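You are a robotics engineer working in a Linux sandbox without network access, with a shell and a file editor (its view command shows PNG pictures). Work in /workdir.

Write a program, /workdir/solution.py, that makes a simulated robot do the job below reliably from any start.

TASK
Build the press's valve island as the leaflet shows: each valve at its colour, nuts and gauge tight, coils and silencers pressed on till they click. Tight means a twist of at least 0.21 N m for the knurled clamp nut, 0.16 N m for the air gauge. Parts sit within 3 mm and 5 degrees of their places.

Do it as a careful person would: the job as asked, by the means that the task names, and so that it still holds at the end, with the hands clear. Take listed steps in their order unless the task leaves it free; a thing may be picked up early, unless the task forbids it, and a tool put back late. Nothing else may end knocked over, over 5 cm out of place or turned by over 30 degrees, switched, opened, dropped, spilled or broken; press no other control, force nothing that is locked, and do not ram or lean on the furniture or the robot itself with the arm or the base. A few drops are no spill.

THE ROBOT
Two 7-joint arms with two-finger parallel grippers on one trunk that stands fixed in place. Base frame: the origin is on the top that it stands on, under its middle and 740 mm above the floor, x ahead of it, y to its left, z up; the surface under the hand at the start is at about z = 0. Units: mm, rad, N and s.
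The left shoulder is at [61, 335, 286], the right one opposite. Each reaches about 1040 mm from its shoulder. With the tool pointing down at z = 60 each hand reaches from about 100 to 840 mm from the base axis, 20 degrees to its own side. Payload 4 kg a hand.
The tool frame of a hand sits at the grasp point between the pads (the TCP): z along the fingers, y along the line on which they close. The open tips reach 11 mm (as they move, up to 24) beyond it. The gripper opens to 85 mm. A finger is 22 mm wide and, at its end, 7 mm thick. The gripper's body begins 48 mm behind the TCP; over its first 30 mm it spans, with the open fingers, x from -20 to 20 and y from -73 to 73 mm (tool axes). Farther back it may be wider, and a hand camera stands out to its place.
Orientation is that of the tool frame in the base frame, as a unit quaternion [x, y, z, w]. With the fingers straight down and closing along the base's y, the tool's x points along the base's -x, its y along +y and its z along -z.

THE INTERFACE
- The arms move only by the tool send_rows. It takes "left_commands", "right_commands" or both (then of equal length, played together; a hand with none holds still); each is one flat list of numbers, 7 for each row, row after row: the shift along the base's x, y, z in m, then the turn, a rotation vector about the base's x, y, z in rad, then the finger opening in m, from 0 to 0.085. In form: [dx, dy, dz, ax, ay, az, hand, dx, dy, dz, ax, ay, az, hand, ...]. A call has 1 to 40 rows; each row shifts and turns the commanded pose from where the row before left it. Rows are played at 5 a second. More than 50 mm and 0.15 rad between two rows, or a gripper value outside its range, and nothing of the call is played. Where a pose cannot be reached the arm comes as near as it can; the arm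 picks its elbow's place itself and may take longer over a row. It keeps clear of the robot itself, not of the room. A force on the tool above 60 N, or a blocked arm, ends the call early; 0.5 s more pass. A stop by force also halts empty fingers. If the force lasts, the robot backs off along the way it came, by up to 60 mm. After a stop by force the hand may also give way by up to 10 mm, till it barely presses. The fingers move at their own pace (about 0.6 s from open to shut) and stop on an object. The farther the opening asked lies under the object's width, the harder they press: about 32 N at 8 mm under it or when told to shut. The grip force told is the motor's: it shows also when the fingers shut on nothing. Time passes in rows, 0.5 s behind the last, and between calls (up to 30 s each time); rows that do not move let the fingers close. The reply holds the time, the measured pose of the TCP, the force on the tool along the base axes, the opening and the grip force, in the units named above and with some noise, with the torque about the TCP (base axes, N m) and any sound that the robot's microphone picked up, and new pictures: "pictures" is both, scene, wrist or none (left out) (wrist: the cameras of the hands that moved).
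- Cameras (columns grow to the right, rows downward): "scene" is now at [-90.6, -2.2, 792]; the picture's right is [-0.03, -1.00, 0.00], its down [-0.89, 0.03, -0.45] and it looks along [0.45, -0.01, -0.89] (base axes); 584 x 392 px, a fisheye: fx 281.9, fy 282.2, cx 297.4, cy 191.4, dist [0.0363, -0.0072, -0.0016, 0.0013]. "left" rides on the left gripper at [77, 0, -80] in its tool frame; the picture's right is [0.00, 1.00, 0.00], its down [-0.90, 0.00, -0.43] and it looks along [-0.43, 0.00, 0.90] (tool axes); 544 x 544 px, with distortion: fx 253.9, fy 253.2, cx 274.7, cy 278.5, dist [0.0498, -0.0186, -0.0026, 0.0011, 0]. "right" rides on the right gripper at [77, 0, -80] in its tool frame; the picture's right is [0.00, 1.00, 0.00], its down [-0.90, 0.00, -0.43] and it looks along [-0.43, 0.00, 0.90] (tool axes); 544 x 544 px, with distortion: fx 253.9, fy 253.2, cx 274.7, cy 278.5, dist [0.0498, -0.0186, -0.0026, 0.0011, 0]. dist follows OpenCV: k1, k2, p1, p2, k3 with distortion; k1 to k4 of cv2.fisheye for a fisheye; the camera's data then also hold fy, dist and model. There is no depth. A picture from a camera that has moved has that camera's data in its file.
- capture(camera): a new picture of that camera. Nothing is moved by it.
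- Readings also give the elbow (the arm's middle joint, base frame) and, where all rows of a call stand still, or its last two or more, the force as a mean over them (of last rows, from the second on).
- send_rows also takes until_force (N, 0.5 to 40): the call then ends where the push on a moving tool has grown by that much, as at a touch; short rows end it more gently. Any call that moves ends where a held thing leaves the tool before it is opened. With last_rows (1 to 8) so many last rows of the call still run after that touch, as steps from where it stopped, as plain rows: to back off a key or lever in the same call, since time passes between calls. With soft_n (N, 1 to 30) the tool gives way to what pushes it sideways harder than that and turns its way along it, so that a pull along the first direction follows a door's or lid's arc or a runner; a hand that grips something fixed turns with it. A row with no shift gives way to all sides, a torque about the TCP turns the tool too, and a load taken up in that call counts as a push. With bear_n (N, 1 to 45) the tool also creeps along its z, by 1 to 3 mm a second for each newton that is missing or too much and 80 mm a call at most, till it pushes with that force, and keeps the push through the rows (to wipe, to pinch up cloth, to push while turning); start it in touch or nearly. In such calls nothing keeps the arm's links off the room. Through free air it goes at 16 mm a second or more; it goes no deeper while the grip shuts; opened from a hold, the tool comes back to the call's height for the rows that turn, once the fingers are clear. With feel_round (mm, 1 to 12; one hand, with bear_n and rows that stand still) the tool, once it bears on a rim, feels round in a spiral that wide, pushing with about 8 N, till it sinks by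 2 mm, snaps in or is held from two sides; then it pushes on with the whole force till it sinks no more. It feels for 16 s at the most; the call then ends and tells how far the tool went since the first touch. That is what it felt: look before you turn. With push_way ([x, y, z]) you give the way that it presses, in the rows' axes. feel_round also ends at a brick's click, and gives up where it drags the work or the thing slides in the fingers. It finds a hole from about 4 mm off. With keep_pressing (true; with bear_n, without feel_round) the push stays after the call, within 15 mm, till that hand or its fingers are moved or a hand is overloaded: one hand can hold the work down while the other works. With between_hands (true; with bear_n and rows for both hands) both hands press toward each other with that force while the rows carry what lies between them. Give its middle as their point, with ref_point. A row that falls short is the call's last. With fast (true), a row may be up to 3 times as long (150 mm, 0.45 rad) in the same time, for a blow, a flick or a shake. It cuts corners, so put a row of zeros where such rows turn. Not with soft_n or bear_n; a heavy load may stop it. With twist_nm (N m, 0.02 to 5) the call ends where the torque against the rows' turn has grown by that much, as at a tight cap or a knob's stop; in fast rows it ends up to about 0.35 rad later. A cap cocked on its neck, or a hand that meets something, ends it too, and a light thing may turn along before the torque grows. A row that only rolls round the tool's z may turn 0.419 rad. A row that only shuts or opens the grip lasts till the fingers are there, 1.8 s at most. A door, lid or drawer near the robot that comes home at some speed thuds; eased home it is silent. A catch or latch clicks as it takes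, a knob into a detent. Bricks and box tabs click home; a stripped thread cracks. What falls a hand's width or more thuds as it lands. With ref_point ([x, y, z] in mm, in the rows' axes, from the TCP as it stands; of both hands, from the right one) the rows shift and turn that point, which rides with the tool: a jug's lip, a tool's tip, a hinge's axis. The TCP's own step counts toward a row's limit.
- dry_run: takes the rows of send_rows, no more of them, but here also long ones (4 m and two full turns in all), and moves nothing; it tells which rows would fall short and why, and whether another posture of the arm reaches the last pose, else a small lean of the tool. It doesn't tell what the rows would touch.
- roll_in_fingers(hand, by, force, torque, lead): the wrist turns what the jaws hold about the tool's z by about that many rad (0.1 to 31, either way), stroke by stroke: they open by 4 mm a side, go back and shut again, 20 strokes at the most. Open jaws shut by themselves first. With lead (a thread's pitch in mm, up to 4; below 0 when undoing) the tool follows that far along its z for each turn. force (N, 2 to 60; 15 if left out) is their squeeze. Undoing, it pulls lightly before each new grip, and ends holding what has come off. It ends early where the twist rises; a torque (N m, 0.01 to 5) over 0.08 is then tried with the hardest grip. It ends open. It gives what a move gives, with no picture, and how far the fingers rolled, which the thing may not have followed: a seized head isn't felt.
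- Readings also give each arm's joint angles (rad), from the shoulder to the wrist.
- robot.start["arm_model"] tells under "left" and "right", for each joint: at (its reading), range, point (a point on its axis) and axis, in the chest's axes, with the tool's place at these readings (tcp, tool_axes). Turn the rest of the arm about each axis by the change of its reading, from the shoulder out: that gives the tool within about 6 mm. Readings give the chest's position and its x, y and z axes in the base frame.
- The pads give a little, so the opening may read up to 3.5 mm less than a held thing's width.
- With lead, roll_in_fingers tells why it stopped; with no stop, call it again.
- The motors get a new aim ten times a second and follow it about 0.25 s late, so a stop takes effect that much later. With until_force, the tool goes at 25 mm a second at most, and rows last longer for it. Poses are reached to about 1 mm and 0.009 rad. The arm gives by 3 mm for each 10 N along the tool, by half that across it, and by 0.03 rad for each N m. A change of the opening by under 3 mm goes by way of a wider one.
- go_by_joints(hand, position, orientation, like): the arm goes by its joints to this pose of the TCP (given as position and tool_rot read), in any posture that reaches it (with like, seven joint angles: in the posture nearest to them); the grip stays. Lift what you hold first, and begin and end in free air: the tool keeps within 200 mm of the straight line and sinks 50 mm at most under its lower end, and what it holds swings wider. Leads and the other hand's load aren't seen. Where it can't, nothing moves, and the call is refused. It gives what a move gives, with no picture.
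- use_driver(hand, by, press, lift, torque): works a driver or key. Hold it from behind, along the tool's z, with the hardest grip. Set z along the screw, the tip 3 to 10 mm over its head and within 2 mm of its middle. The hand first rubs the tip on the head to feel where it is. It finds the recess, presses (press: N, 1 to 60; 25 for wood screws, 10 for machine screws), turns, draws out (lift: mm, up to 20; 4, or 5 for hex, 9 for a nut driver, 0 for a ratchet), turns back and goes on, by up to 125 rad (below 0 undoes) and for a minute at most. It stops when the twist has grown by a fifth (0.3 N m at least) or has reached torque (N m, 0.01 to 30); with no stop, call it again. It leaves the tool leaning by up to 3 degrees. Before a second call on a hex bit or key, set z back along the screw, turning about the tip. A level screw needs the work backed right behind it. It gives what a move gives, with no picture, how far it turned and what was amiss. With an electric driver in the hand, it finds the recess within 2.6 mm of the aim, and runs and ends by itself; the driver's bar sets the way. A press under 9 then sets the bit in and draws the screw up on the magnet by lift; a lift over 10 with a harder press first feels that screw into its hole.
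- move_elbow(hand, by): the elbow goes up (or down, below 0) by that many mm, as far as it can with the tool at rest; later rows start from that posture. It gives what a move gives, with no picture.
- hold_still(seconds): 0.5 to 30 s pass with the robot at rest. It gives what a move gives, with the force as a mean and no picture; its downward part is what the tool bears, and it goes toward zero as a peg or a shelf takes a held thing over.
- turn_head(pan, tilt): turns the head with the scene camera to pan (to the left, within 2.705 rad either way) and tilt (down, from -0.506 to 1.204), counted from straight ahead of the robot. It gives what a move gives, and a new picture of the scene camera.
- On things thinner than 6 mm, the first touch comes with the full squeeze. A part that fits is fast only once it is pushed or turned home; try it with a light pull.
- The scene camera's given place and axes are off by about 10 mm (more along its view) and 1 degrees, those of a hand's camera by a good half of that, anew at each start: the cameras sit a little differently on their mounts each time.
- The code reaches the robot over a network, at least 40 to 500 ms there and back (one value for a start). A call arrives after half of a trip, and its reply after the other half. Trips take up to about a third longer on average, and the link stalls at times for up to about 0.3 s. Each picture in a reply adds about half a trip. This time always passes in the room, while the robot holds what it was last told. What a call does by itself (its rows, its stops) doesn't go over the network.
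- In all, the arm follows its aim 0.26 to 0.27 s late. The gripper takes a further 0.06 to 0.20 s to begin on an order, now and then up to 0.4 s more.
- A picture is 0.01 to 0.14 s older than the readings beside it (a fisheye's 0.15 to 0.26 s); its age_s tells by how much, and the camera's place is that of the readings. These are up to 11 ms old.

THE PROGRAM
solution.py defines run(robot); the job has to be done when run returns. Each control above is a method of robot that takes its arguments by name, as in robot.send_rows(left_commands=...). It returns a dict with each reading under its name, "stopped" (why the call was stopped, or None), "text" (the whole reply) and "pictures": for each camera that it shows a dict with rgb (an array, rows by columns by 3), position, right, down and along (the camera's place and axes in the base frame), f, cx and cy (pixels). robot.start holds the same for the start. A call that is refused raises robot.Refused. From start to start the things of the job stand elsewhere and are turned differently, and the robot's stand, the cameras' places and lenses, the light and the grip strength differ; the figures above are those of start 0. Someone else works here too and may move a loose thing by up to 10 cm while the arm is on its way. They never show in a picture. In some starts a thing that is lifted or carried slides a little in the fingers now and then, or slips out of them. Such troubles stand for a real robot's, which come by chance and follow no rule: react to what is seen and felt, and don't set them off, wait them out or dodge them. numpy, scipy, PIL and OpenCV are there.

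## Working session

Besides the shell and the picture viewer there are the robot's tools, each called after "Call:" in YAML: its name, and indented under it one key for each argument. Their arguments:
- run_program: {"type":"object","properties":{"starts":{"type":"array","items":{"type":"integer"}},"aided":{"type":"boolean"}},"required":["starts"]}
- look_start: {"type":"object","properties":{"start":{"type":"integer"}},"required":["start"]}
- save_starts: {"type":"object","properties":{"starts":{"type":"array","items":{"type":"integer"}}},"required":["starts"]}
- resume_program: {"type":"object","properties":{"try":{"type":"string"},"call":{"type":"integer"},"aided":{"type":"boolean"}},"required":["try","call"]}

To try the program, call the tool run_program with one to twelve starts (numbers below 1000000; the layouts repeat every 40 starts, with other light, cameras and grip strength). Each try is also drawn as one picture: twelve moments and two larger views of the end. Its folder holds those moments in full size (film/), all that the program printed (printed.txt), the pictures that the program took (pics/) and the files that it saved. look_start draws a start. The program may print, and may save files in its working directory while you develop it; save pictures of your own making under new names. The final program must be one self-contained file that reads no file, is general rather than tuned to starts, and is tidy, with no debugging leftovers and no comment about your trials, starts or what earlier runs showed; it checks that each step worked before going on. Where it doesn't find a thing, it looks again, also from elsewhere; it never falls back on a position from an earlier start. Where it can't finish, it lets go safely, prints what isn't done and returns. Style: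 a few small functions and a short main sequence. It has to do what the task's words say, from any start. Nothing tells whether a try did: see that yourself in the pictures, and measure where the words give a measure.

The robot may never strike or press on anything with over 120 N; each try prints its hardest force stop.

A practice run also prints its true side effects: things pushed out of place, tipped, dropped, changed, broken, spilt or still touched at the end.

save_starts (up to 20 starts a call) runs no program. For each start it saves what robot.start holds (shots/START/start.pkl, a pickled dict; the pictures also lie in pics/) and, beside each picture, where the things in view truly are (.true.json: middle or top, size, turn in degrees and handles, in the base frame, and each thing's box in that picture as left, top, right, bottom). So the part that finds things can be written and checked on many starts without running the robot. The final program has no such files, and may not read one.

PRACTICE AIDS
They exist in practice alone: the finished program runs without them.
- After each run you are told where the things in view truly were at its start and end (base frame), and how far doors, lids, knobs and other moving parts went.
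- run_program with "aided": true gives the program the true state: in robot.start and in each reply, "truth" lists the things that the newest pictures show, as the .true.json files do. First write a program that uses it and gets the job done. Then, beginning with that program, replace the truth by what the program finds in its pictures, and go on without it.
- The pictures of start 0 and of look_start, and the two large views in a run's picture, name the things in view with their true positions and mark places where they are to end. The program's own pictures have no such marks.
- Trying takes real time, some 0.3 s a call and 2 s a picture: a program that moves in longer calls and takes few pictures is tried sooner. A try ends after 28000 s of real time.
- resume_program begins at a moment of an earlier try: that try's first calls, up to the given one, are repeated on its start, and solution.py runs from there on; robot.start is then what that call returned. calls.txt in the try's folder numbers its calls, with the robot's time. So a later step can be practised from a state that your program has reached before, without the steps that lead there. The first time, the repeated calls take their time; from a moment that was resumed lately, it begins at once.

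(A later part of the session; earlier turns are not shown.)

Call:
run_program:
  starts: [0,3,8,11]
  aided: true

```text
start 0: the program ran to its end; ended at 524 s after 98 calls; force stops 0; side effects: none; picture: runs/014_start0/film.png
truly, at the start (base frame, mm): throttle plate middle [263.0, 316.0, 6.0], turned -120.0 degrees; blue valve middle [598.0, 169.0, 24.0], turned 31.0 degrees; throttle plate middle [69.0, 162.0, 6.0], turned 31.0 degrees; red valve middle [396.0, 25.0, 24.0], turned -24.0 degrees; throttle plate middle [339.0, 332.0, 6.0], turned 149.0 degrees; green valve middle [338.0, 171.0, 24.0], turned -129.0 degrees; throttle plate middle [239.0, 401.0, 6.0], turned 44.0 degrees; yellow valve middle [413.0, 184.0, 24.0], turned 170.0 degrees; black clamp bar middle [474.0, 216.0, 5.0], turned -92.0 degrees; black coil middle [234.0, -362.0, 16.0], turned 75.0 degrees; black coil middle [251.0, -415.0, 16.0], turned -66.0 degrees; knurled clamp nut middle [447.0, -262.0, 7.0], turned 178.0 degrees; white silencer middle [388.0, -366.0, 24.0], turned 134.0 degrees; knurled clamp nut middle [458.0, -322.0, 7.0], turned 167.0 degrees; white silencer middle [304.0, -479.0, 24.0], turned -115.0 degrees; air gauge middle [355.0, -485.0, 28.0], turned -90.0 degrees
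truly, at the end (base frame, mm): throttle plate middle [263.0, 316.0, 6.0], turned -120.0 degrees; blue valve middle [598.0, 169.0, 24.0], turned 31.0 degrees; throttle plate middle [69.0, 162.0, 6.0], turned 31.0 degrees; red valve middle [396.0, 25.0, 24.0], turned -24.0 degrees; throttle plate middle [339.0, 332.0, 6.0], turned 149.0 degrees; green valve middle [338.0, 171.0, 24.0], turned -129.0 degrees; throttle plate middle [239.0, 401.0, 6.0], turned 44.0 degrees; yellow valve middle [413.0, 184.0, 24.0], turned 170.0 degrees; black clamp bar middle [474.0, 216.0, 5.0], turned -92.0 degrees; black coil middle [234.0, -362.0, 16.0], turned 75.0 degrees; black coil middle [251.0, -415.0, 16.0], turned -66.0 degrees; black coil middle [136.0, -387.0, 16.0], turned -137.0 degrees; black coil middle [161.0, -437.0, 16.0], turned -165.0 degrees; knurled clamp nut middle [447.0, -262.0, 7.0], turned 178.0 degrees; white silencer middle [388.0, -366.0, 24.0], turned 134.0 degrees; knurled clamp nut middle [458.0, -322.0, 7.0], turned 167.0 degrees
Stopped: it does not get tight. Not fitted: air gauge, throttle plate, throttle plate, throttle plate, throttle plate, blue valve, red valve, green valve, yellow valve, clamp bar, clamp nut, clamp nut, coil, coil, coil, coil, silencer, silencer
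[] 0
sim 524 s, real 529 s, cpu 48 s, calls 98

start 3: the program ran to its end; ended at 366 s after 92 calls; force stops 0; side effects: none; picture: runs/014_start3/film.png
truly, at the start (base frame, mm): throttle plate middle [403.0, -64.0, 6.0], turned 122.0 degrees; blue valve middle [280.0, 292.0, 24.0], turned 94.0 degrees; throttle plate middle [342.0, 392.0, 6.0], turned -172.0 degrees; red valve middle [374.0, 254.0, 24.0], turned 87.0 degrees; throttle plate middle [93.0, 204.0, 6.0], turned -171.0 degrees; green valve middle [407.0, 401.0, 24.0], turned 28.0 degrees; throttle plate middle [299.0, 495.0, 6.0], turned -169.0 degrees; yellow valve middle [397.0, 310.0, 24.0], turned 115.0 degrees; black clamp bar middle [544.0, 341.0, 5.0], turned 123.0 degrees; black coil middle [185.0, -257.0, 16.0], turned 80.0 degrees; black coil middle [232.0, -351.0, 16.0], turned -108.0 degrees; black coil middle [310.0, -388.0, 16.0], turned 8.0 degrees; black coil middle [260.0, -403.0, 16.0], turned -35.0 degrees; knurled clamp nut middle [389.0, -125.0, 7.0], turned -27.0 degrees; white silencer middle [449.0, -254.0, 24.0], turned -33.0 degrees; knurled clamp nut middle [525.0, -365.0, 7.0], turned -52.0 degrees
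truly, at the end (base frame, mm): throttle plate middle [275.0, 59.0, 40.0], turned 90.0 degrees; blue valve middle [280.0, 292.0, 24.0], turned 94.0 degrees; throttle plate middle [342.0, 392.0, 6.0], turned -172.0 degrees; red valve middle [374.0, 254.0, 24.0], turned 87.0 degrees; throttle plate middle [93.0, 204.0, 6.0], turned -171.0 degrees; green valve middle [407.0, 401.0, 24.0], turned 28.0 degrees; throttle plate middle [299.0, 495.0, 6.0], turned -169.0 degrees; yellow valve middle [397.0, 310.0, 24.0], turned 115.0 degrees; black clamp bar middle [544.0, 341.0, 5.0], turned 123.0 degrees; black coil middle [185.0, -257.0, 16.0], turned 80.0 degrees; black coil middle [232.0, -351.0, 16.0], turned -108.0 degrees; black coil middle [310.0, -388.0, 16.0], turned 8.0 degrees; black coil middle [260.0, -403.0, 16.0], turned -35.0 degrees; knurled clamp nut middle [389.0, -125.0, 7.0], turned -27.0 degrees; white silencer middle [449.0, -254.0, 24.0], turned -33.0 degrees; knurled clamp nut middle [525.0, -365.0, 7.0], turned -52.0 degrees
Stopped: dev stop. Not fitted: throttle plate, throttle plate, throttle plate, blue valve, red valve, green valve, yellow valve, clamp bar, clamp nut, clamp nut, coil, coil, coil, coil, silencer, silencer
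[] 0
sim 366 s, real 368 s, cpu 56 s, calls 92

start 8: the program ran to its end; ended at 487 s after 134 calls; force stops 0; side effects: none; picture: runs/014_start8/film.png
truly, at the start (base frame, mm): throttle plate middle [269.0, 256.0, 6.0], turned -98.0 degrees; blue valve middle [360.0, 156.0, 24.0], turned -77.0 degrees; throttle plate middle [109.0, 188.0, 6.0], turned -138.0 degrees; red valve middle [406.0, 92.0, 24.0], turned -72.0 degrees; throttle plate middle [372.0, -26.0, 6.0], turned 86.0 degrees; green valve middle [161.0, 365.0, 24.0], turned -87.0 degrees; throttle plate middle [518.0, 203.0, 6.0], turned 166.0 degrees; yellow valve middle [236.0, 165.0, 24.0], turned 83.0 degrees; black clamp bar middle [354.0, 441.0, 5.0], turned 12.0 degrees; black coil middle [74.0, -247.0, 16.0], turned 48.0 degrees; black coil middle [185.0, -426.0, 16.0], turned -86.0 degrees; black coil middle [209.0, -565.0, 16.0], turned 77.0 degrees; knurled clamp nut middle [453.0, -215.0, 7.0], turned -30.0 degrees; white silencer middle [395.0, -315.0, 24.0], turned 143.0 degrees; knurled clamp nut middle [369.0, -446.0, 7.0], turned 84.0 degrees; white silencer middle [248.0, -371.0, 24.0], turned -179.0 degrees
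truly, at the end (base frame, mm): throttle plate middle [269.0, 256.0, 6.0], turned -98.0 degrees; blue valve middle [360.0, 156.0, 24.0], turned -77.0 degrees; throttle plate middle [109.0, 188.0, 6.0], turned -138.0 degrees; red valve middle [406.0, 92.0, 24.0], turned -72.0 degrees; throttle plate middle [372.0, -26.0, 6.0], turned 86.0 degrees; green valve middle [161.0, 365.0, 24.0], turned -87.0 degrees; throttle plate middle [518.0, 203.0, 6.0], turned 166.0 degrees; yellow valve middle [236.0, 165.0, 24.0], turned 83.0 degrees; black clamp bar middle [354.0, 441.0, 5.0], turned 12.0 degrees; black coil middle [74.0, -247.0, 16.0], turned 48.0 degrees; black coil middle [185.0, -426.0, 16.0], turned -86.0 degrees; black coil middle [107.0, -470.0, 16.0], turned -87.0 degrees; black coil middle [209.0, -565.0, 16.0], turned 77.0 degrees; knurled clamp nut middle [453.0, -215.0, 7.0], turned -30.0 degrees; white silencer middle [395.0, -315.0, 24.0], turned 143.0 degrees; knurled clamp nut middle [369.0, -446.0, 7.0], turned 84.0 degrees
Stopped: the air gauge: it is not where it seemed to be. Not fitted: air gauge, throttle plate, throttle plate, throttle plate, throttle plate, blue valve, red valve, green valve, yellow valve, clamp bar, clamp nut, clamp nut, coil, coil, coil, coil, silencer, silencer
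['0:#73 it is not where it seemed to be', '0:#79 it is not where it seemed to be', '0:#85 it is not where it seemed to be', '0:#91 it is not where it seemed to be', '0:#97 it is not where it seemed to be', '0:#103 it is not where it seemed to be', '0:#109 it is not where it seemed to be', '0:#115 it is not where it seemed to be', '0:#121 it is not where it seemed to be', '0:#127 it is not where it seemed to be', '0:#133 it is not where it seemed to be'] 11
sim 487 s, real 637 s, cpu 204 s, calls 134

start 11: the program ran to its end; ended at 2344 s after 778 calls; force stops 0; side effects: none; picture: runs/014_start11/film.png
truly, at the start (base frame, mm): throttle plate middle [190.0, 301.0, 6.0], turned 22.0 degrees; blue valve middle [515.0, 431.0, 24.0], turned 17.0 degrees; throttle plate middle [427.0, 358.0, 6.0], turned -79.0 degrees; red valve middle [289.0, 341.0, 24.0], turned -122.0 degrees; throttle plate middle [367.0, 180.0, 6.0], turned -65.0 degrees; green valve middle [297.0, 536.0, 24.0], turned 91.0 degrees; throttle plate middle [265.0, 410.0, 6.0], turned 173.0 degrees; yellow valve middle [498.0, 270.0, 24.0], turned -110.0 degrees; black clamp bar middle [466.0, 120.0, 5.0], turned 109.0 degrees; black coil middle [281.0, -195.0, 16.0], turned -93.0 degrees; black coil middle [131.0, -271.0, 16.0], turned 154.0 degrees; black coil middle [276.0, -246.0, 16.0], turned -125.0 degrees; black coil middle [159.0, -336.0, 16.0], turned -7.0 degrees; knurled clamp nut middle [485.0, -135.0, 7.0], turned 34.0 degrees; white silencer middle [366.0, -170.0, 24.0], turned -83.0 degrees; knurled clamp nut middle [473.0, -311.0, 7.0], turned -83.0 degrees
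truly, at the end (base frame, mm): throttle plate middle [190.0, 301.0, 6.0], turned 22.0 degrees; blue valve middle [515.0, 431.0, 24.0], turned 17.0 degrees; throttle plate middle [427.0, 358.0, 6.0], turned -79.0 degrees; red valve middle [289.0, 341.0, 24.0], turned -122.0 degrees; throttle plate middle [367.0, 180.0, 6.0], turned -65.0 degrees; green valve middle [297.0, 536.0, 24.0], turned 91.0 degrees; throttle plate middle [265.0, 410.0, 6.0], turned 173.0 degrees; yellow valve middle [498.0, 270.0, 24.0], turned -110.0 degrees; black clamp bar middle [466.0, 120.0, 5.0], turned 109.0 degrees; black coil middle [281.0, -195.0, 16.0], turned -93.0 degrees; black coil middle [131.0, -271.0, 16.0], turned 154.0 degrees; black coil middle [276.0, -246.0, 16.0], turned -125.0 degrees; black coil middle [159.0, -336.0, 16.0], turned -7.0 degrees; knurled clamp nut middle [485.0, -135.0, 7.0], turned 34.0 degrees; white silencer middle [366.0, -170.0, 24.0], turned -83.0 degrees; knurled clamp nut middle [473.0, -311.0, 7.0], turned -83.0 degrees
Stopped: the air gauge: there is none within reach. Not fitted: air gauge, throttle plate, throttle plate, throttle plate, throttle plate, blue valve, red valve, green valve, yellow valve, clamp bar, clamp nut, clamp nut, coil, coil, coil, coil, silencer, silencer
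['0:#92 it slipped out of the fingers', '0:#112 the robot refused: it found no way there', '0:#160 there is none within reach', '0:#203 the robot refused: it found no way there', '0:#220 there is none within reach', '0:#280 there is none within reach', '0:#343 there is none within reach', '0:#403 there is none within reach', '0:#466 there is none within reach', '0:#527 there is none within reach', '0:#590 there is none within reach', '0:#651 there is none within reach'] 14
sim 2344 s, real 2593 s, cpu 567 s, calls 776
```

```bash
cd /workdir; cut -c1-260 runs/014_start3/log.txt
```

```text
   #1 4s l find_manifold.swing n0  (175.5 650.0 339.7 y-20 t-0) F[0, 0, 0] g85.0 q[-1.1, 0.1, 0.2, 1.7, -0.0, 1.4, 1.6] 
   #2 8s r find_manifold.swing n0  (175.5 -649.9 340.3 y20 t-0) F[0, 1, 0] g84.9 q[-1.2, 0.1, 0.1, 1.7, -0.0, 1.4, 1.6] 
   #3 9s r get_ready.find_manifold n0 pan=0 tilt=1.15 (176.3 -649.9 340.2 y20 t-0) F[0, 0, 0] g84.9  PIC
   #4 15s r travel.swing n0  (426.4 -388.5 297.9 y77 t-0) F[0, 0, 1] g84.9 q[-0.2, 0.2, -0.0, 1.7, 0.0, 1.3, 1.5] 
   #5 18s r travel.swing n0  (304.9 -18.9 254.2 y135 t-0) F[0, -1, 1] g84.9 q[0.9, 0.3, -0.0, 1.7, 0.0, 1.2, 1.4] 
   #6 19s r calibrate.look n2  (304.6 -18.8 253.9 y135 t-0) F[1, 0, 0] g84.9  PIC
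   #7 23s r travel.swing n0  (194.5 -15.2 153.5 y90 t-0) F[0, -1, 0] g84.9 q[1.2, 0.3, 0.0, 2.1, -0.0, 0.8, 0.4] 
   #8 24s r calibrate.look n2  (194.6 -15.1 153.8 y90 t-0) F[-1, 0, 0] g84.9  PIC
   #9 30s r travel.swing n0  (178.5 -40.0 153.6 y0 t-0) F[1, 0, 0] g84.9 q[1.2, 0.2, -0.0, 2.2, 0.0, 0.7, -1.2] 
   #10 31s r calibrate.look n2  (178.5 -39.9 153.6 y0 t-0) F[0, 0, 0] g84.9  PIC
   #11 36s r travel.swing n0  (141.4 -43.5 234.1 y-75 t-0) F[0, 0, 0] g84.9 q[1.3, 0.1, 0.0, 2.0, -0.0, 1.0, -2.6] 
   #12 38s r calibrate.look n2  (141.4 -43.6 234.0 y-75 t-0) F[1, 0, -1] g84.9  PIC
   #13 52s r travel.swing n0  (292.0 -19.7 153.8 y180 t-0) F[-1, 0, 0] g84.9 q[0.9, 0.4, -0.0, 1.9, 0.0, 0.8, 2.2] 
   #14 54s r calibrate.look n2  (292.0 -19.7 153.8 y180 t-0) F[0, 0, 0] g84.9  PIC
 cal right (274.9 -0.2 0.0 y-0 t0) [0.017, 0.69, -0.646, -0.005, -0.009, 0.006]
   #15 57s r travel.swing n0  (432.2 -384.9 246.4 y100 t-0) F[0, 0, 0] g84.9 q[-0.1, 0.2, 0.0, 1.8, -0.0, 1.1, 1.9] 
   #16 61s r travel.swing n0  (176.0 -650.4 339.6 y19 t-0) F[-1, -1, 0] g84.9 q[-1.1, 0.1, 0.1, 1.7, -0.0, 1.4, 1.6] 
   #17 64s l travel.swing n0  (422.4 386.3 297.7 y-77 t-0) F[1, 0, 0] g85.0 q[-0.2, 0.2, -0.0, 1.7, 0.0, 1.3, 1.5] 
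   #18 67s l travel.swing n0  (297.1 22.1 254.1 y-135 t-0) F[2, 0, 0] g85.0 q[0.9, 0.2, -0.0, 1.8, 0.0, 1.1, 1.4] 
   #19 68s l calibrate.look n2  (297.4 22.3 254.4 y-135 t-0) F[0, 1, 0] g85.0  PIC
   #20 81s l travel.swing n0  (188.8 6.4 154.5 y75 t-0) F[0, 0, 0] g85.0 q[1.2, 0.3, 0.0, 2.1, -0.0, 0.8, -2.5] 
   #21 82s l calibrate.look n2  (188.8 6.4 154.5 y75 t-0) F[0, -1, 0] g85.0  PIC
   #22 86s l travel.swing n0  (178.2 -39.8 154.1 y0 t-0) F[1, 0, 0] g85.0 q[1.2, 0.4, -0.0, 1.9, 0.0, 0.8, -1.3] 
   #23 87s l calibrate.look n2  (178.2 -39.8 154.2 y0 t-0) F[-1, 0, 0] g85.0  PIC
   #24 93s l travel.swing n0  (134.6 -6.8 233.8 y-90 t-0) F[0, -1, 0] g85.0 q[1.3, 0.2, -0.0, 1.9, 0.0, 1.0, 0.2] 
   #25 94s l calibrate.look n2  (134.6 -6.8 233.9 y-90 t-0) F[0, 1, 0] g85.0  PIC
   #26 101s l travel.swing n0  (291.8 -19.9 154.0 y180 t-0) F[1, 0, 0] g85.0 q[1.0, 0.4, 0.0, 1.8, -0.0, 0.9, 2.2] 
   #27 102s l calibrate.look n2  (291.7 -19.9 154.1 y180 t-0) F[0, 0, 0] g85.0  PIC
 cal left (274.7 -0.1 0.0 y0 t0) [-3.344, 0.576, 0.17, -0.001, -0.005, 0.004]
   #28 104s l travel.swing n0  (207.2 -0.3 140.8 y180 t-0) F[0, 1, 0] g85.0 q[1.1, 0.4, -0.0, 2.0, 0.0, 0.8, 2.0] 
   #29 105s l look.look n2  (207.4 0.0 139.8 y180 t-0) F[0, 0, -1] g85.0  PIC
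 labels ['blue valve', 'red valve', 'green valve', 'yellow valve']
   #30 108s l travel.swing n0  (313.1 208.9 194.2 y-157 t-8) F[0, 0, 0] g85.0 q[0.5, 0.2, -0.0, 2.1, 0.0, 1.0, 2.3] 
   #31 110s l travel.swing n0  (246.9 386.0 244.8 y-134 t-15) F[1, 0, 1] g85.0 q[-0.1, 0.0, 0.2, 2.1, 0.1, 1.3, 2.6] 
   #32 111s l look.look n2  (247.0 385.7 244.7 y-134 t-15) F[1, 0, 0] g85.0  PIC
 seen yellowV 394,310 t0 q0.98; redV 372,254 t0 q0.91; plate 340,391 t0 q1.00; blueV 279,291 t0 q0.96; plate 298,494 t0 q0.97
   #33 118s l travel.swing n0  (443.6 391.2 260.1 y-120 t-0) F[0, 1, -1] g85.0 q[-0.2, 0.2, 0.0, 1.7, 0.0, 1.2, 2.3] 
   #34 119s l look.look n2  (443.1 391.1 260.2 y-120 t-0) F[-1, 0, 1] g85.0  PIC
 seen bar 543,341 t0 q0.95; blueV 280,291 t0 q0.90; redV 374,254 t0 q0.92; plate 340,392 t0 q1.00; yellowV 396,310 t0 q1.00; plate 298,494 t0 q0.99; greenV 407,400 t0 q0.96
   #35 125s l travel.swing n0  (186.0 138.2 260.4 y-150 t-0) F[0, 0, 1] g85.0 q[1.0, -0.1, -0.0, 2.1, -0.0, 1.1, 1.6] 
   #36 126s l look.look n2  (186.2 138.2 260.2 y-150 t-0) F[0, 0, 0] g85.0  PIC
 seen plate 401,-64 t0 q1.00; yellowV 393,308 t0 q0.99; blueV 278,289 t0 q0.96; nut 387,-123 t0 q0.95; redV 372,252 t0 q0.94
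   #37 132s l travel.swing n0  (424.7 156.4 260.0 y-90 t-0) F[0, 1, 0] g85.0 q[0.5, 0.3, 0.0, 1.7, -0.0, 1.2, 1.1] 
   #38 133s l look.look n2  (424.4 156.1 260.2 y-90 t-0) F[0, 0, 1] g85.0  PIC
 seen bar 544,340 t0 q0.96; yellowV 396,308 t0 q1.00; plate 341,391 t0 q0.99; redV 374,253 t0 q0.95; blueV 280,290 t0 q0.92; greenV 407,398 t0 q0.77
   #39 139s l travel.swing n0  (189.6 -111.1 259.9 y-165 t-0) F[0, 0, 0] g85.0 q[1.3, 0.4, -0.0, 1.5, 0.0, 1.2, 1.6] 
   #40 140s l look.look n2  (189.5 -111.0 260.0 y-165 t-0) F[0, 0, 0] g85.0  PIC
 seen coil 260,-403 t0 q0.99; plate 402,-65 t0 q1.00; coil 310,-388 t0 q0.96; coil 231,-352 t0 q1.00; coil 184,-257 t0 q0.98; nut 387,-125 t0 q1.00
   #41 148s l travel.swing n0  (443.6 -88.3 259.7 y-120 t-0) F[0, 0, 0] g85.0 q[0.8, 0.7, 0.0, 1.1, -0.0, 1.4, 1.3] 
   #42 149s l look.look n2  (443.1 -88.7 260.1 y-120 t-0) F[0, 0, 1] g85.0  PIC
 seen nut 523,-365 t0 q0.95; plate 402,-64 t0 q1.00; nut 388,-124 t0 q1.00; silencer 447,-212 t0 q0.93; silencer 448,-253 t0 q0.79
   #43 156s l travel.swing n0  (252.2 -276.3 229.6 y-151 t-21) F[-1, 0, 0] g85.0 q[1.1, 0.8, -0.0, 1.1, -0.3, 1.2, 1.6] 
   #44 158s l look.look n2  (251.0 -277.8 229.6 y-151 t-21) F[0, -1, 0] g85.0  PIC
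 seen nut 388,-125 t0 q1.00; silencer 447,-213 t0 q0.96; silencer 447,-254 t0 q0.95; coil 260,-403 t0 q0.98; coil 184,-256 t0 q1.00; coil 231,-351 t0 q1.00; coil 310,-387 t0 q0.89
   #45 165s l travel.swing n0  (555.1 306.2 302.0 y-85 t-11) F[1, 0, 0] g85.0 q[-0.0, 0.4, 0.0, 1.4, -0.2, 1.3, 1.6] 
   #46 169s l travel.swing n0  (175.3 650.2 340.5 y-20 t-0) F[1, -1, 0] g85.0 q[-1.1, 0.1, 0.1, 1.7, -0.0, 1.4, 1.6] 
   #47 172s r travel.swing n0  (415.8 -394.2 260.2 y75 t-0) F[0, 0, 0] g84.9 q[-0.2, 0.2, -0.0, 1.8, 0.0, 1.1, 1.5] 
   #48 173s r look.look n2  (415.6 -394.7 260.3 y75 t-0) F[0, 0, 0] g84.9  PIC
 seen coil 184,-255 t0 q1.00; gauge 453,-315 t0 q0.71; nut 524,-366 t0 q0.90; coil 231,-350 t0 q1.00; silencer 448,-212 t0 q0.83; coil 259,-402 t0 q0.98; coil 309,-387 t0 q0.95; silencer 448,-254 t0 q0.83
FIT 0 air gauge call 48 t 173
 plan air gauge (453.2 -315.5 0.0 y-1 t0) q0.71 right w 40 (453.2 -315.5 44.1 y74 t-0)
   #49 178s r open.set_fingers n3  (415.6 -394.7 260.2 y75 t-0) F[0, 0, 0] g50.1 
   #50 180s r travel.swing n0  (453.5 -315.3 148.2 y74 t-0) F[0, 1, 1] g50.1 q[0.0, 0.4, -0.0, 1.9, 0.0, 0.8, 1.2] 
   #51 181s r look.look n2  (453.3 -315.6 148.6 y74 t-0) F[-1, 0, 0] g50.1  PIC
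 seen gauge 452,-315 t0 q0.80; nut 524,-366 t0 q0.96; silencer 448,-213 t0 q0.73; silencer 449,-253 t0 q0.80
 plan air gauge (452.7 -315.6 0.0 y9 t0) q0.80 right w 40 (452.7 -315.6 44.1 y69 t-0)
   #52 186s r settle.shift n1  (452.6 -315.5 148.3 y69 t-0) F[0, 0, 0] g50.1 
   #53 191s r settle.shift n21 until=5 (452.0 -315.7 42.5 y69 t-0) F[-1, -1, 0] g50.1 
   #54 192s r look.look n2  (452.3 -315.7 42.8 y69 t-0) F[0, 1, 0] g50.1  PIC
 exam pick (452.7 -315.5 0.0 y7 t0) q0.76 moved [-0.0, 0.0, 0.0]
   #55 193s r settle.shift n1 until=5 (453.6 -315.6 43.7 y68 t-0) F[-1, 0, 0] g50.1 
   #56 195s r pick.set_fingers n3  (453.6 -315.4 43.6 y68 t-0) F[1, 0, 0] g40.0 
   #57 196s r settle.shift n5  (453.3 -315.6 169.8 y68 t-0) F[0, -1, 0] g40.0 
   #58 200s r travel.swing n0  (274.3 154.8 168.1 y75 t-0) F[0, 0, 0] g40.0 q[1.1, 0.6, -0.0, 1.4, 0.0, 1.1, 0.1] 
   #59 201s r look.look n2  (274.5 154.5 169.0 y75 t-0) F[0, 1, -1] g40.0  PIC
 held (274.0 153.1 124.1 y15 t0) q0.66 in hand [-1.5, -0.3, 26.9]
   #60 203s r settle.shift n1  (275.6 156.7 169.8 y75 t-0) F[0, 0, 0] g40.0 
   #61 207s r settle.shift n16 until=5 (275.0 154.9 94.9 y75 t-0) F[1, 0, -1] g40.0 
   #62 208s r settle.shift n1 until=5 (276.2 155.9 93.5 y75 t-0) F[0, 0, 1] g40.0 
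   #63 208s r settle.shift n1 until=5 (274.9 156.1 94.1 y75 t-0) F[-1, 0, -1] g40.0 
   #64 211s r push_home.shift n11 until=4 (275.0 155.1 83.1 y75 t-0) F[0, -1, 0] g40.0 the commanded pose now lies on the row's line, as far along as the tool got
   #65 212s r look.look n2  (275.0 155.1 83.1 y75 t-0) F[0, 0, 0] g40.0  PIC
 held (274.2 153.6 37.3 y15 t0) q0.83 in hand [-1.9, -0.4, 27.8]
   #66 279s r tighten.screw n0 by=31 force=15 torqu=0.22 lead=1.0 (275.0 155.0 81.2 y-135 t-0) F[1, 0, 0] g59.9 ['fingers rolled: 16.232', 'strokes: 6']
   #67 305s r tighten.screw n0 by=31 force=15 torqu=0.22 lead=1.0 (274.8 154.7 81.1 y-38 t-1) F[0, 0, 0] g59.9 the twist at the wrist rose to the torque asked for['fingers rolled: 2.077', 'strokes: 3']
   #68 307s r open.set_fingers n3  (274.8 154.7 81.0 y-38 t-1) F[0, 0, -1] g51.1 
   #69 308s r settle.shift n3  (274.2 153.6 148.2 y-38 t-1) F[0, 0, -1] g51.1 
   #70 309s r look.look n2  (274.5 153.6 147.9 y-38 t-1) F[0, -1, 0] g51.1  PIC
 exam in_place (274.1 155.5 34.2 y-90 t0) q0.85 moved [-0.4, 0.9, -1.8]
FIT 1 throttle plate call 70 t 309
 plan throttle plate (402.9 -64.4 0.1 y122 t0) q1.00 right w 56 (402.9 -64.4 22.4 y-58 t-0)
   #71 311s r open.set_fingers n3  (274.5 153.6 148.0 y-38 t-1) F[0, -1, 0] g66.9 
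   #72 314s r travel.swing n0  (402.8 -65.0 145.4 y-58 t-0) F[1, 1, 0] g66.9 q[0.7, 0.5, 0.0, 1.8, -0.0, 0.9, -1.7] 
   #73 315s r look.look n2  (402.8 -64.8 145.2 y-58 t-0) F[1, -1, 0] g66.9  PIC
 seen plate 403,-64 t0 q1.00
 plan throttle plate (403.5 -64.5 0.1 y121 t0) q1.00 right w 56 (403.5 -64.5 22.4 y-59 t-0)
   #74 320s r settle.shift n1  (403.8 -63.9 145.2 y-59 t-0) F[1, 1, 1] g66.9 
   #75 325s r settle.shift n25 until=5 (404.1 -63.8 22.5 y-59 t-0) F[0, 0, 0] g66.6 
   #76 326s r look.look n2  (404.2 -63.7 22.9 y-59 t-0) F[0, 0, -1] g66.6  PIC
 exam pick (403.6 -64.3 0.1 y121 t0) q0.99 moved [0.2, 0.3, 0.0]
   #77 327s r settle.shift n1 until=5 (402.8 -65.1 22.7 y-59 t-0) F[1, 0, 0] g66.8 
   #78 328s r settle.shift n1 until=5 (404.3 -63.4 22.0 y-59 t-0) F[0, 0, 0] g66.8 
   #79 330s r pick.set_fingers n3  (404.2 -63.6 21.9 y-59 t-0) F[0, 1, 0] g55.9 
   #80 331s r settle.shift n5  (404.1 -64.4 148.4 y-59 t-0) F[0, 0, -1] g55.9 
   #81 335s r travel.swing n0  (274.8 60.4 146.4 y-90 t-0) F[1, 0, 0] g55.9 q[1.1, 0.5, 0.0, 1.8, -0.0, 0.9, -2.6] 
   #82 336s r look.look n2  (274.7 60.5 147.3 y-90 t-0) F[0, 0, 2] g55.9  PIC
 held (274.9 60.6 124.8 y90 t0) q1.00 in hand [-0.2, -0.2, 16.5]
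   #83 340s r settle.shift n13 until=5 (274.7 59.2 81.1 y-90 t-0) F[0, 0, 0] g55.9 
   #84 341s r settle.shift n1 until=5 (274.6 60.5 83.0 y-90 t-0) F[-1, 0, 0] g55.9 
   #85 342s r settle.shift n1 until=5 (274.4 59.4 82.7 y-90 t-0) F[-1, 1, 0] g55.9 
   #86 346s r push_home.shift n19 until=4 (274.9 59.9 55.9 y-90 t-0) F[0, 2, 1] g55.9 the commanded pose now lies on the row's line, as far along as the tool got
   #87 348s r look.look n2  (274.9 59.8 55.9 y-90 t-0) F[1, 2, 0] g55.9  PIC
 held (275.2 60.0 33.3 y90 t1) q0.97 in hand [-0.2, -0.3, 16.6]
   #88 350s r open.set_fingers n3  (274.8 59.0 55.6 y-90 t-1) F[0, 0, -1] g66.3 
   #89 352s r settle.shift n3  (273.7 58.8 147.3 y-90 t-1) F[-1, 0, 1] g66.3 
   #90 352s r look.look n2  (273.8 58.7 146.8 y-90 t-1) F[0, 1, 1] g66.3  PIC
 exam in_place (274.7 59.9 33.1 y-90 t1) q0.99 moved [-0.0, -0.0, -0.9]
FIT 2 throttle plate call 90 t 352
   #91 360s r travel.swing n0  (462.4 -361.3 247.9 y-35 t-0) F[0, 0, 0] g66.3 q[-0.1, 0.3, 0.0, 1.7, -0.0, 1.1, -0.5] 
   #92 366s r travel.swing n0  (175.6 -649.8 340.0 y19 t-0) F[0, 0, 0] g66.3 q[-1.2, 0.1, 0.1, 1.7, -0.0, 1.4, 1.6] 
```

```bash
cd /workdir && sed -n '/^FIT 0/,$p' runs/014_start0/log.txt | cut -c1-230; grep -n "cal \|seen" runs/014_start0/log.txt | cut -c1-250 | head -14; echo; sed -n '/^FIT 0/,$p' runs/014_start8/log.txt | cut -c1-230 | head -50
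```

```text
FIT 0 air gauge call 47 t 172
 plan air gauge (352.1 -487.4 0.0 y7 t0) q0.96 right w 40 (352.1 -487.4 44.1 y37 t-0)
   #48 178s r open.set_fingers n3  (406.8 -491.6 260.1 y60 t-0) F[0, 0, 0] g50.3 
   #49 180s r travel.swing n0  (352.2 -487.2 147.7 y37 t-0) F[0, 0, 0] g50.0 q[-0.5, 0.3, 0.0, 2.1, -0.0, 0.7, 1.2] 
   #50 181s r look.look n2  (352.5 -487.2 147.9 y37 t-0) F[0, 0, -1] g50.0  PIC
 seen gauge 354,-485 t0 q0.81; coil 232,-361 t0 q0.99; coil 249,-414 t0 q0.99; silencer 388,-366 t0 q0.82
 plan air gauge (354.8 -485.0 10.0 y-1 t0) q0.81 right w 40 (354.8 -485.0 54.1 y44 t-0)
   #51 185s r settle.shift n2  (353.9 -486.6 147.8 y44 t-0) F[0, 0, 0] g50.6 
   #52 186s r settle.shift n1  (354.9 -483.9 148.8 y44 t-0) F[0, 0, 0] g50.1 
   #53 190s r settle.shift n19 until=5 (354.6 -486.2 53.3 y44 t-0) F[-1, 0, 0] g50.1 
   #54 191s r look.look n2  (354.8 -486.3 53.7 y44 t-0) F[0, 0, 0] g50.1  PIC
 exam pick (355.0 -485.5 10.0 y-3 t0) q0.78 moved [0.2, -0.4, -0.0]
   #55 192s r settle.shift n1 until=5 (354.9 -485.4 53.7 y42 t-0) F[0, 0, -1] g50.1 
   #56 194s r pick.set_fingers n3  (354.9 -485.4 53.7 y42 t-0) F[0, 0, 0] g39.6 
   #57 195s r settle.shift n4  (354.9 -483.9 170.1 y42 t-0) F[1, 0, -1] g39.6 
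   #58 198s r travel.swing n0  (431.9 -219.0 171.2 y43 t-0) F[0, -1, 0] g39.6 q[0.3, 0.4, -0.0, 1.9, 0.0, 0.9, 0.5] 
   #59 201s r travel.swing n0  (275.0 54.0 168.5 y45 t-0) F[-1, 0, -1] g39.6 q[1.1, 0.5, 0.0, 1.7, -0.0, 0.9, -0.3] 
   #60 202s r look.look n2  (275.2 53.9 168.7 y45 t-0) F[0, 0, -1] g39.6  PIC
 held (274.2 52.8 123.3 y0 t0) q0.41 in hand [-1.4, 0.2, 27.3]
   #61 204s r settle.shift n1  (275.1 56.7 169.5 y45 t-1) F[0, 0, 0] g39.6 
   #62 205s r settle.shift n1  (275.0 55.0 170.4 y45 t-1) F[-1, 1, -1] g39.6 
   #63 208s r settle.shift n16 until=5 (276.5 54.3 94.3 y45 t-0) F[0, 0, 0] g39.6 
   #64 209s r settle.shift n1 until=5 (276.1 54.0 94.2 y45 t-1) F[0, 0, 0] g39.6 
   #65 210s r settle.shift n1 until=5 (275.9 57.1 95.2 y45 t-1) F[1, 0, -1] g39.6 
   #66 211s r settle.shift n1 until=5 (275.9 55.1 94.7 y45 t-0) F[0, 0, 0] g39.6 
   #67 213s r push_home.shift n11 until=4 (274.6 54.6 82.5 y45 t-1) F[-2, -1, -1] g39.6 the commanded pose now lies on the row's line, as far along as the tool got
   #68 214s r look.look n2  (274.6 54.6 82.5 y45 t-1) F[-3, 0, 0] g39.6  PIC
 held (273.7 53.5 36.9 y0 t0) q0.62 in hand [-1.6, 0.3, 27.5]
   #69 281s r tighten.screw n0 by=31 force=15 torqu=0.22 lead=1.0 (275.1 54.6 80.1 y-145 t-0) F[1, 1, -1] g59.4 ['fingers rolled: 15.882', 'strokes: 6']
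   #70 307s r tighten.screw n0 by=31 force=15 torqu=0.22 lead=1.0 (274.7 55.6 80.1 y-67 t-0) F[0, -1, 0] g58.4 the twist at the wrist rose to the torque asked for['fingers rolled: 2.496', 'strokes: 3']
   #71 309s r open.set_fingers n3  (274.7 55.6 80.1 y-67 t-0) F[0, 0, 0] g50.6 
   #72 310s r settle.shift n3  (273.1 55.0 148.8 y-67 t-0) F[0, 0, 0] g50.6 
   #73 311s r look.look n2  (273.1 55.1 149.3 y-67 t-0) F[0, 0, 0] g50.6  PIC
 exam in_place (274.0 56.0 33.5 y-90 t0) q0.84 moved [-0.9, 1.4, -2.5]
   #74 312s r settle.shift n1  (275.8 54.5 147.8 y-60 t-0) F[0, 0, 0] g50.6 
   #75 315s r settle.shift n14 until=5 (275.6 55.2 80.1 y-60 t-0) F[0, 0, 0] g50.6 
   #76 316s r settle.shift n1 until=5 (274.9 54.6 82.6 y-60 t-0) F[0, 0, 0] g50.6 
   #77 328s r tighten.screw n0 by=31 force=15 torqu=0.22 lead=1.0 (275.2 54.7 83.0 y-62 t-0) F[1, 0, 0] g58.9 the twist at the wrist rose to the torque asked for['fingers rolled: 0.017', 'strokes: 2']
   #78 330s r open.set_fingers n3  (275.2 54.7 83.0 y-62 t-0) F[0, 0, 0] g51.0 
   #79 331s r settle.shift n3  (276.3 52.8 147.6 y-62 t-0) F[0, 0, 0] g51.0 
   #80 332s r look.look n2  (276.5 52.7 147.1 y-62 t-0) F[0, 0, 0] g50.2  PIC
 exam in_place (274.2 56.2 33.9 y-90 t0) q0.86 moved [-0.7, 1.7, -2.1]
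   #81 333s r settle.shift n1  (274.3 55.2 148.9 y-60 t-0) F[0, 0, 0] g50.6 
   #82 334s r settle.shift n1  (275.7 54.4 147.4 y-60 t-0) F[0, 0, 0] g50.6 
   #83 337s r settle.shift n14 until=5 (274.1 55.5 82.9 y-60 t-0) F[0, 0, 0] g50.6 
   #84 338s r settle.shift n1 until=5 (275.4 54.6 82.2 y-60 t-0) F[1, 0, -1] g50.9 
   #85 376s r tighten.screw n0 by=-8 force=30 lead=-1.0 (275.2 55.3 83.9 y-143 t-0) F[0, 0, 0] g58.5 ['fingers rolled: -7.994', 'strokes: 4']
   #86 409s r tighten.screw n0 by=31 force=15 torqu=0.22 lead=1.0 (274.8 55.0 83.2 y0 t-0) F[0, 0, 0] g58.5 the twist at the wrist rose to the torque asked for['fingers rolled: 7.871', 'strokes: 4']
   #87 411s r open.set_fingers n3  (274.8 55.0 83.2 y0 t-0) F[0, 0, 0] g50.3 
   #88 412s r settle.shift n3  (275.6 53.4 149.5 y0 t-0) F[1, 0, 0] g50.3 
   #89 413s r look.look n2  (275.6 53.3 148.6 y0 t-0) F[0, 0, 0] g50.3  PIC
 exam in_place (273.5 54.5 33.3 y-90 t1) q0.90 moved [-1.4, -0.0, -2.7]
   #90 414s r settle.shift n1  (274.7 55.3 147.9 y0 t-0) F[1, -1, 0] g50.3 
   #91 417s r settle.shift n14 until=5 (275.0 55.0 82.0 y0 t-0) F[1, 0, 0] g50.3 
   #92 469s r tighten.screw n0 by=-8 force=30 lead=-1.0 (274.9 55.1 83.0 y97 t-0) F[-1, 0, 0] g58.1 ['fingers rolled: -7.994', 'strokes: 5']
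   #93 511s r tighten.screw n0 by=31 force=15 torqu=0.22 lead=1.0 (275.5 55.6 82.1 y2 t-1) F[1, 0, 1] g58.1 the twist at the wrist rose to the torque asked for['fingers rolled: 7.714', 'strokes: 5']
   #94 512s r open.set_fingers n3  (275.5 55.5 82.1 y2 t-1) F[0, 0, 0] g50.5 
   #95 514s r settle.shift n3  (276.2 54.2 148.4 y2 t-1) F[0, 0, 0] g50.5 
   #96 514s r look.look n2  (276.3 53.9 147.8 y2 t-1) F[0, 0, 0] g50.5  PIC
 exam in_place (273.4 54.7 33.6 y-90 t1) q0.91 moved [-1.5, 0.2, -2.4]
   #97 519s r travel.swing n0  (460.5 -363.5 249.2 y10 t-0) F[0, -1, -1] g50.5 q[-0.1, 0.3, 0.0, 1.7, -0.0, 1.2, 0.3] 
   #98 524s r travel.swing n0  (175.9 -650.2 340.1 y20 t-0) F[0, 0, 0] g50.5 q[-1.1, 0.1, 0.1, 1.7, -0.0, 1.4, 1.6] 
15: cal right (275.1 -100.3 0.0 y-0 t0) [-7.864, -6.75, 0.448, -0.001, 0.007, -0.009]
29: cal left (275.0 -100.2 0.0 y-0 t0) [-3.321, 2.255, -5.187, 0.005, -0.005, 0.012]
35: seen redV 395,27 t0 q0.93; plate 238,400 t0 q1.00; plate 262,315 t0 q1.00; plate 338,332 t0 q1.00; greenV 346,166 t0 q0.71
38: seen bar 473,215 t0 q0.95; yellowV 412,184 t0 q1.00; blueV 596,169 t0 q0.95; plate 262,316 t0 q1.00; plate 239,401 t0 q1.00; plate 339,332 t0 q1.00; greenV 338,171 t0 q0.94
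41: seen plate 69,161 t0 q1.00; yellowV 411,181 t0 q0.99; greenV 337,169 t0 q0.95; redV 395,23 t0 q0.90
44: seen bar 474,215 t0 q0.95; redV 396,24 t0 q0.99; blueV 597,168 t0 q0.95; yellowV 412,181 t0 q1.00; greenV 339,170 t0 q0.94
47: seen gauge 362,-493 t0 q0.97; coil 161,-438 t0 q0.98; coil 136,-387 t0 q0.98; coil 251,-415 t0 q0.97; silencer 304,-479 t0 q0.84; coil 234,-362 t0 q0.98; nut 446,-261 t0 q0.90
50: seen nut 457,-323 t0 q1.00; nut 447,-262 t0 q1.00; redV 399,30 t0 q0.78
55: seen gauge 360,-487 t0 q0.91; coil 234,-362 t0 q1.00; coil 251,-415 t0 q1.00; silencer 303,-480 t0 q0.91; coil 135,-387 t0 q1.00; coil 161,-437 t0 q1.00
58: seen gauge 352,-487 t0 q0.96; nut 457,-323 t0 q0.92; coil 134,-387 t0 q0.98; coil 233,-361 t0 q0.99; coil 160,-437 t0 q0.98; coil 250,-414 t0 q1.00
64: seen gauge 354,-485 t0 q0.81; coil 232,-361 t0 q0.99; coil 249,-414 t0 q0.99; silencer 388,-366 t0 q0.82

FIT 0 air gauge call 48 t 186
 plan air gauge (208.9 -492.8 36.1 y-177 t-0) q0.98 right w 40 (211.5 -501.0 27.2 y-72 t-45)
   #49 192s r open.set_fingers n3  (356.8 -491.7 260.3 y60 t-0) F[-1, 0, 0] g50.1 
   #50 198s r travel.swing n0  (211.2 -500.7 149.4 y-72 t-45) F[1, 0, 0] g50.1 q[-1.0, 0.6, 0.0, 1.9, -0.2, 1.4, -0.1] 
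   #51 199s r look.look n2  (211.2 -500.7 149.4 y-72 t-45) F[0, 0, 0] g50.1  PIC
 seen gauge 209,-493 t180 q0.72
 plan air gauge (209.9 -493.7 36.1 y-175 t-0) q0.72 right w 40 (212.8 -501.7 27.2 y-70 t-45)
   #52 204s r settle.shift n1  (212.9 -502.7 148.5 y-70 t-45) F[0, 0, 0] g50.1 
   #53 210s r settle.shift n25 until=5 (212.6 -501.9 27.1 y-70 t-45) F[0, 0, -1] g50.1 
   #54 211s r look.look n2  (212.8 -501.8 27.5 y-70 t-45) F[1, 0, 0] g50.1  PIC
 exam pick (208.8 -490.3 36.1 y179 t-0) q0.81 moved [-1.1, 3.4, 0.0]
   #55 212s r settle.shift n1 until=5 (210.2 -498.9 27.1 y-76 t-45) F[0, 0, 0] g50.1 
   #56 214s r pick.set_fingers n3  (210.2 -499.0 27.3 y-76 t-45) F[0, 1, 0] g40.2 
   #57 215s r settle.shift n5  (211.1 -497.8 150.5 y-76 t-45) F[-1, 0, 0] g40.2 
   #58 216s r look.look n2  (211.1 -497.7 150.0 y-76 t-45) F[0, 0, -1] g40.2  PIC
 held (208.7 -488.2 158.7 y179 t-1) q0.88 in hand [-0.5, -0.1, 13.8]
   #59 222s r travel.swing n0  (342.6 -405.9 138.8 y-80 t-49) F[0, 0, -1] g40.2 q[-0.0, 0.8, 0.0, 1.6, 0.2, 1.6, -1.4] 
   #60 227s r travel.swing n0  (404.7 -125.0 151.8 y-90 t-60) F[0, 0, -1] g40.2 q[1.0, 1.0, 0.1, 1.3, 0.5, 1.7, -2.7] 
   #61 232s r settle.shift n24 until=5 (405.0 -125.4 34.2 y-90 t-60) F[1, 0, -1] g40.2 
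   #62 235s r set_down.shift n8 until=3 (404.8 -124.1 27.3 y-90 t-60) F[0, 1, 1] g40.2 
   #63 236s r open.set_fingers n3  (404.8 -124.1 27.3 y-90 t-60) F[0, 0, 1] g50.0 
   #64 237s r let_go.shift n2  (405.0 -110.6 35.7 y-90 t-60) F[0, 0, 0] g50.0 
   #65 239s r settle.shift n4  (405.3 -112.2 146.2 y-90 t-60) F[0, 0, 0] g50.0 
   #66 240s r look.look n2  (405.3 -112.2 146.1 y-90 t-60) F[0, 0, 0] g50.0  PIC
 seen nut 453,-215 t0 q0.90; gauge 405,-139 t89 q0.78; silencer 394,-316 t0 q0.69
 plan air gauge (406.1 -121.8 20.0 y-91 t90) q0.78 right w 40 (410.3 -157.4 37.5 y75 t-47)
   #67 257s r travel.swing n0  (410.9 -157.5 156.5 y75 t-47) F[0, 1, 0] g50.0 q[-0.2, 0.6, -0.1, 2.0, -0.8, 1.1, 2.2] 
   #68 258s r look.look n2  (410.8 -157.5 156.4 y75 t-47) F[1, 1, 0] g50.0  PIC
 seen redV 406,89 t0 q0.95; plate 372,-26 t0 q0.98
 plan air gauge (406.1 -121.8 20.0 y-91 t90) q0.78 right w 40 (410.3 -157.4 37.5 y75 t-47)
   #69 262s r look.look n2  (410.8 -157.5 156.4 y75 t-47) F[0, 0, -1] g50.0  PIC
 seen redV 406,89 t0 q0.96; plate 372,-26 t0 q0.98
 plan air gauge (406.1 -121.8 20.0 y-91 t90) q0.78 right w 40 (410.3 -157.4 37.5 y75 t-47)
   #70 265s r look.look n2  (410.8 -157.5 156.4 y75 t-47) F[0, 0, 0] g50.0  PIC
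 seen redV 406,89 t0 q0.96; plate 372,-26 t0 q0.98
 plan air gauge (406.1 -121.8 20.0 y-91 t90) q0.78 right w 40 (410.3 -157.4 37.5 y75 t-47)
   #71 269s r look.look n2  (410.8 -157.5 156.4 y75 t-47) F[0, 0, 0] g50.0  PIC
 seen redV 406,89 t0 q0.95; plate 372,-26 t0 q0.98
 plan air gauge (406.1 -121.8 20.0 y-91 t90) q0.78 right w 40 (410.3 -157.4 37.5 y75 t-47)
   #72 273s r look.look n2  (410.8 -157.5 156.4 y75 t-47) F[0, 0, 1] g50.0  PIC
 seen redV 406,89 t0 q0.95; plate 372,-26 t0 q0.98
 plan air gauge (406.1 -121.8 20.0 y-91 t90) q0.78 right w 40 (410.3 -157.4 37.5 y75 t-47)
   #73 276s r look.look n2  (410.8 -157.5 156.4 y75 t-47) F[0, 0, -1] g50.0  PIC
 seen redV 406,89 t0 q0.95; plate 372,-26 t0 q0.98
TROUBLE Failed it is not where it seemed to be
 plan air gauge (406.1 -121.8 20.0 y-91 t90) q0.78 right w 40 (410.3 -157.4 37.5 y75 t-47)
   #74 280s r look.look n2  (410.8 -157.5 156.4 y75 t-47) F[1, 0, 0] g50.0  PIC
 seen redV 406,89 t0 q0.96; plate 372,-26 t0 q0.98
 plan air gauge (406.1 -121.8 20.0 y-91 t90) q0.78 right w 40 (410.3 -157.4 37.5 y75 t-47)
   #75 283s r look.look n2  (410.8 -157.5 156.4 y75 t-47) F[0, 1, 0] g50.0  PIC
```

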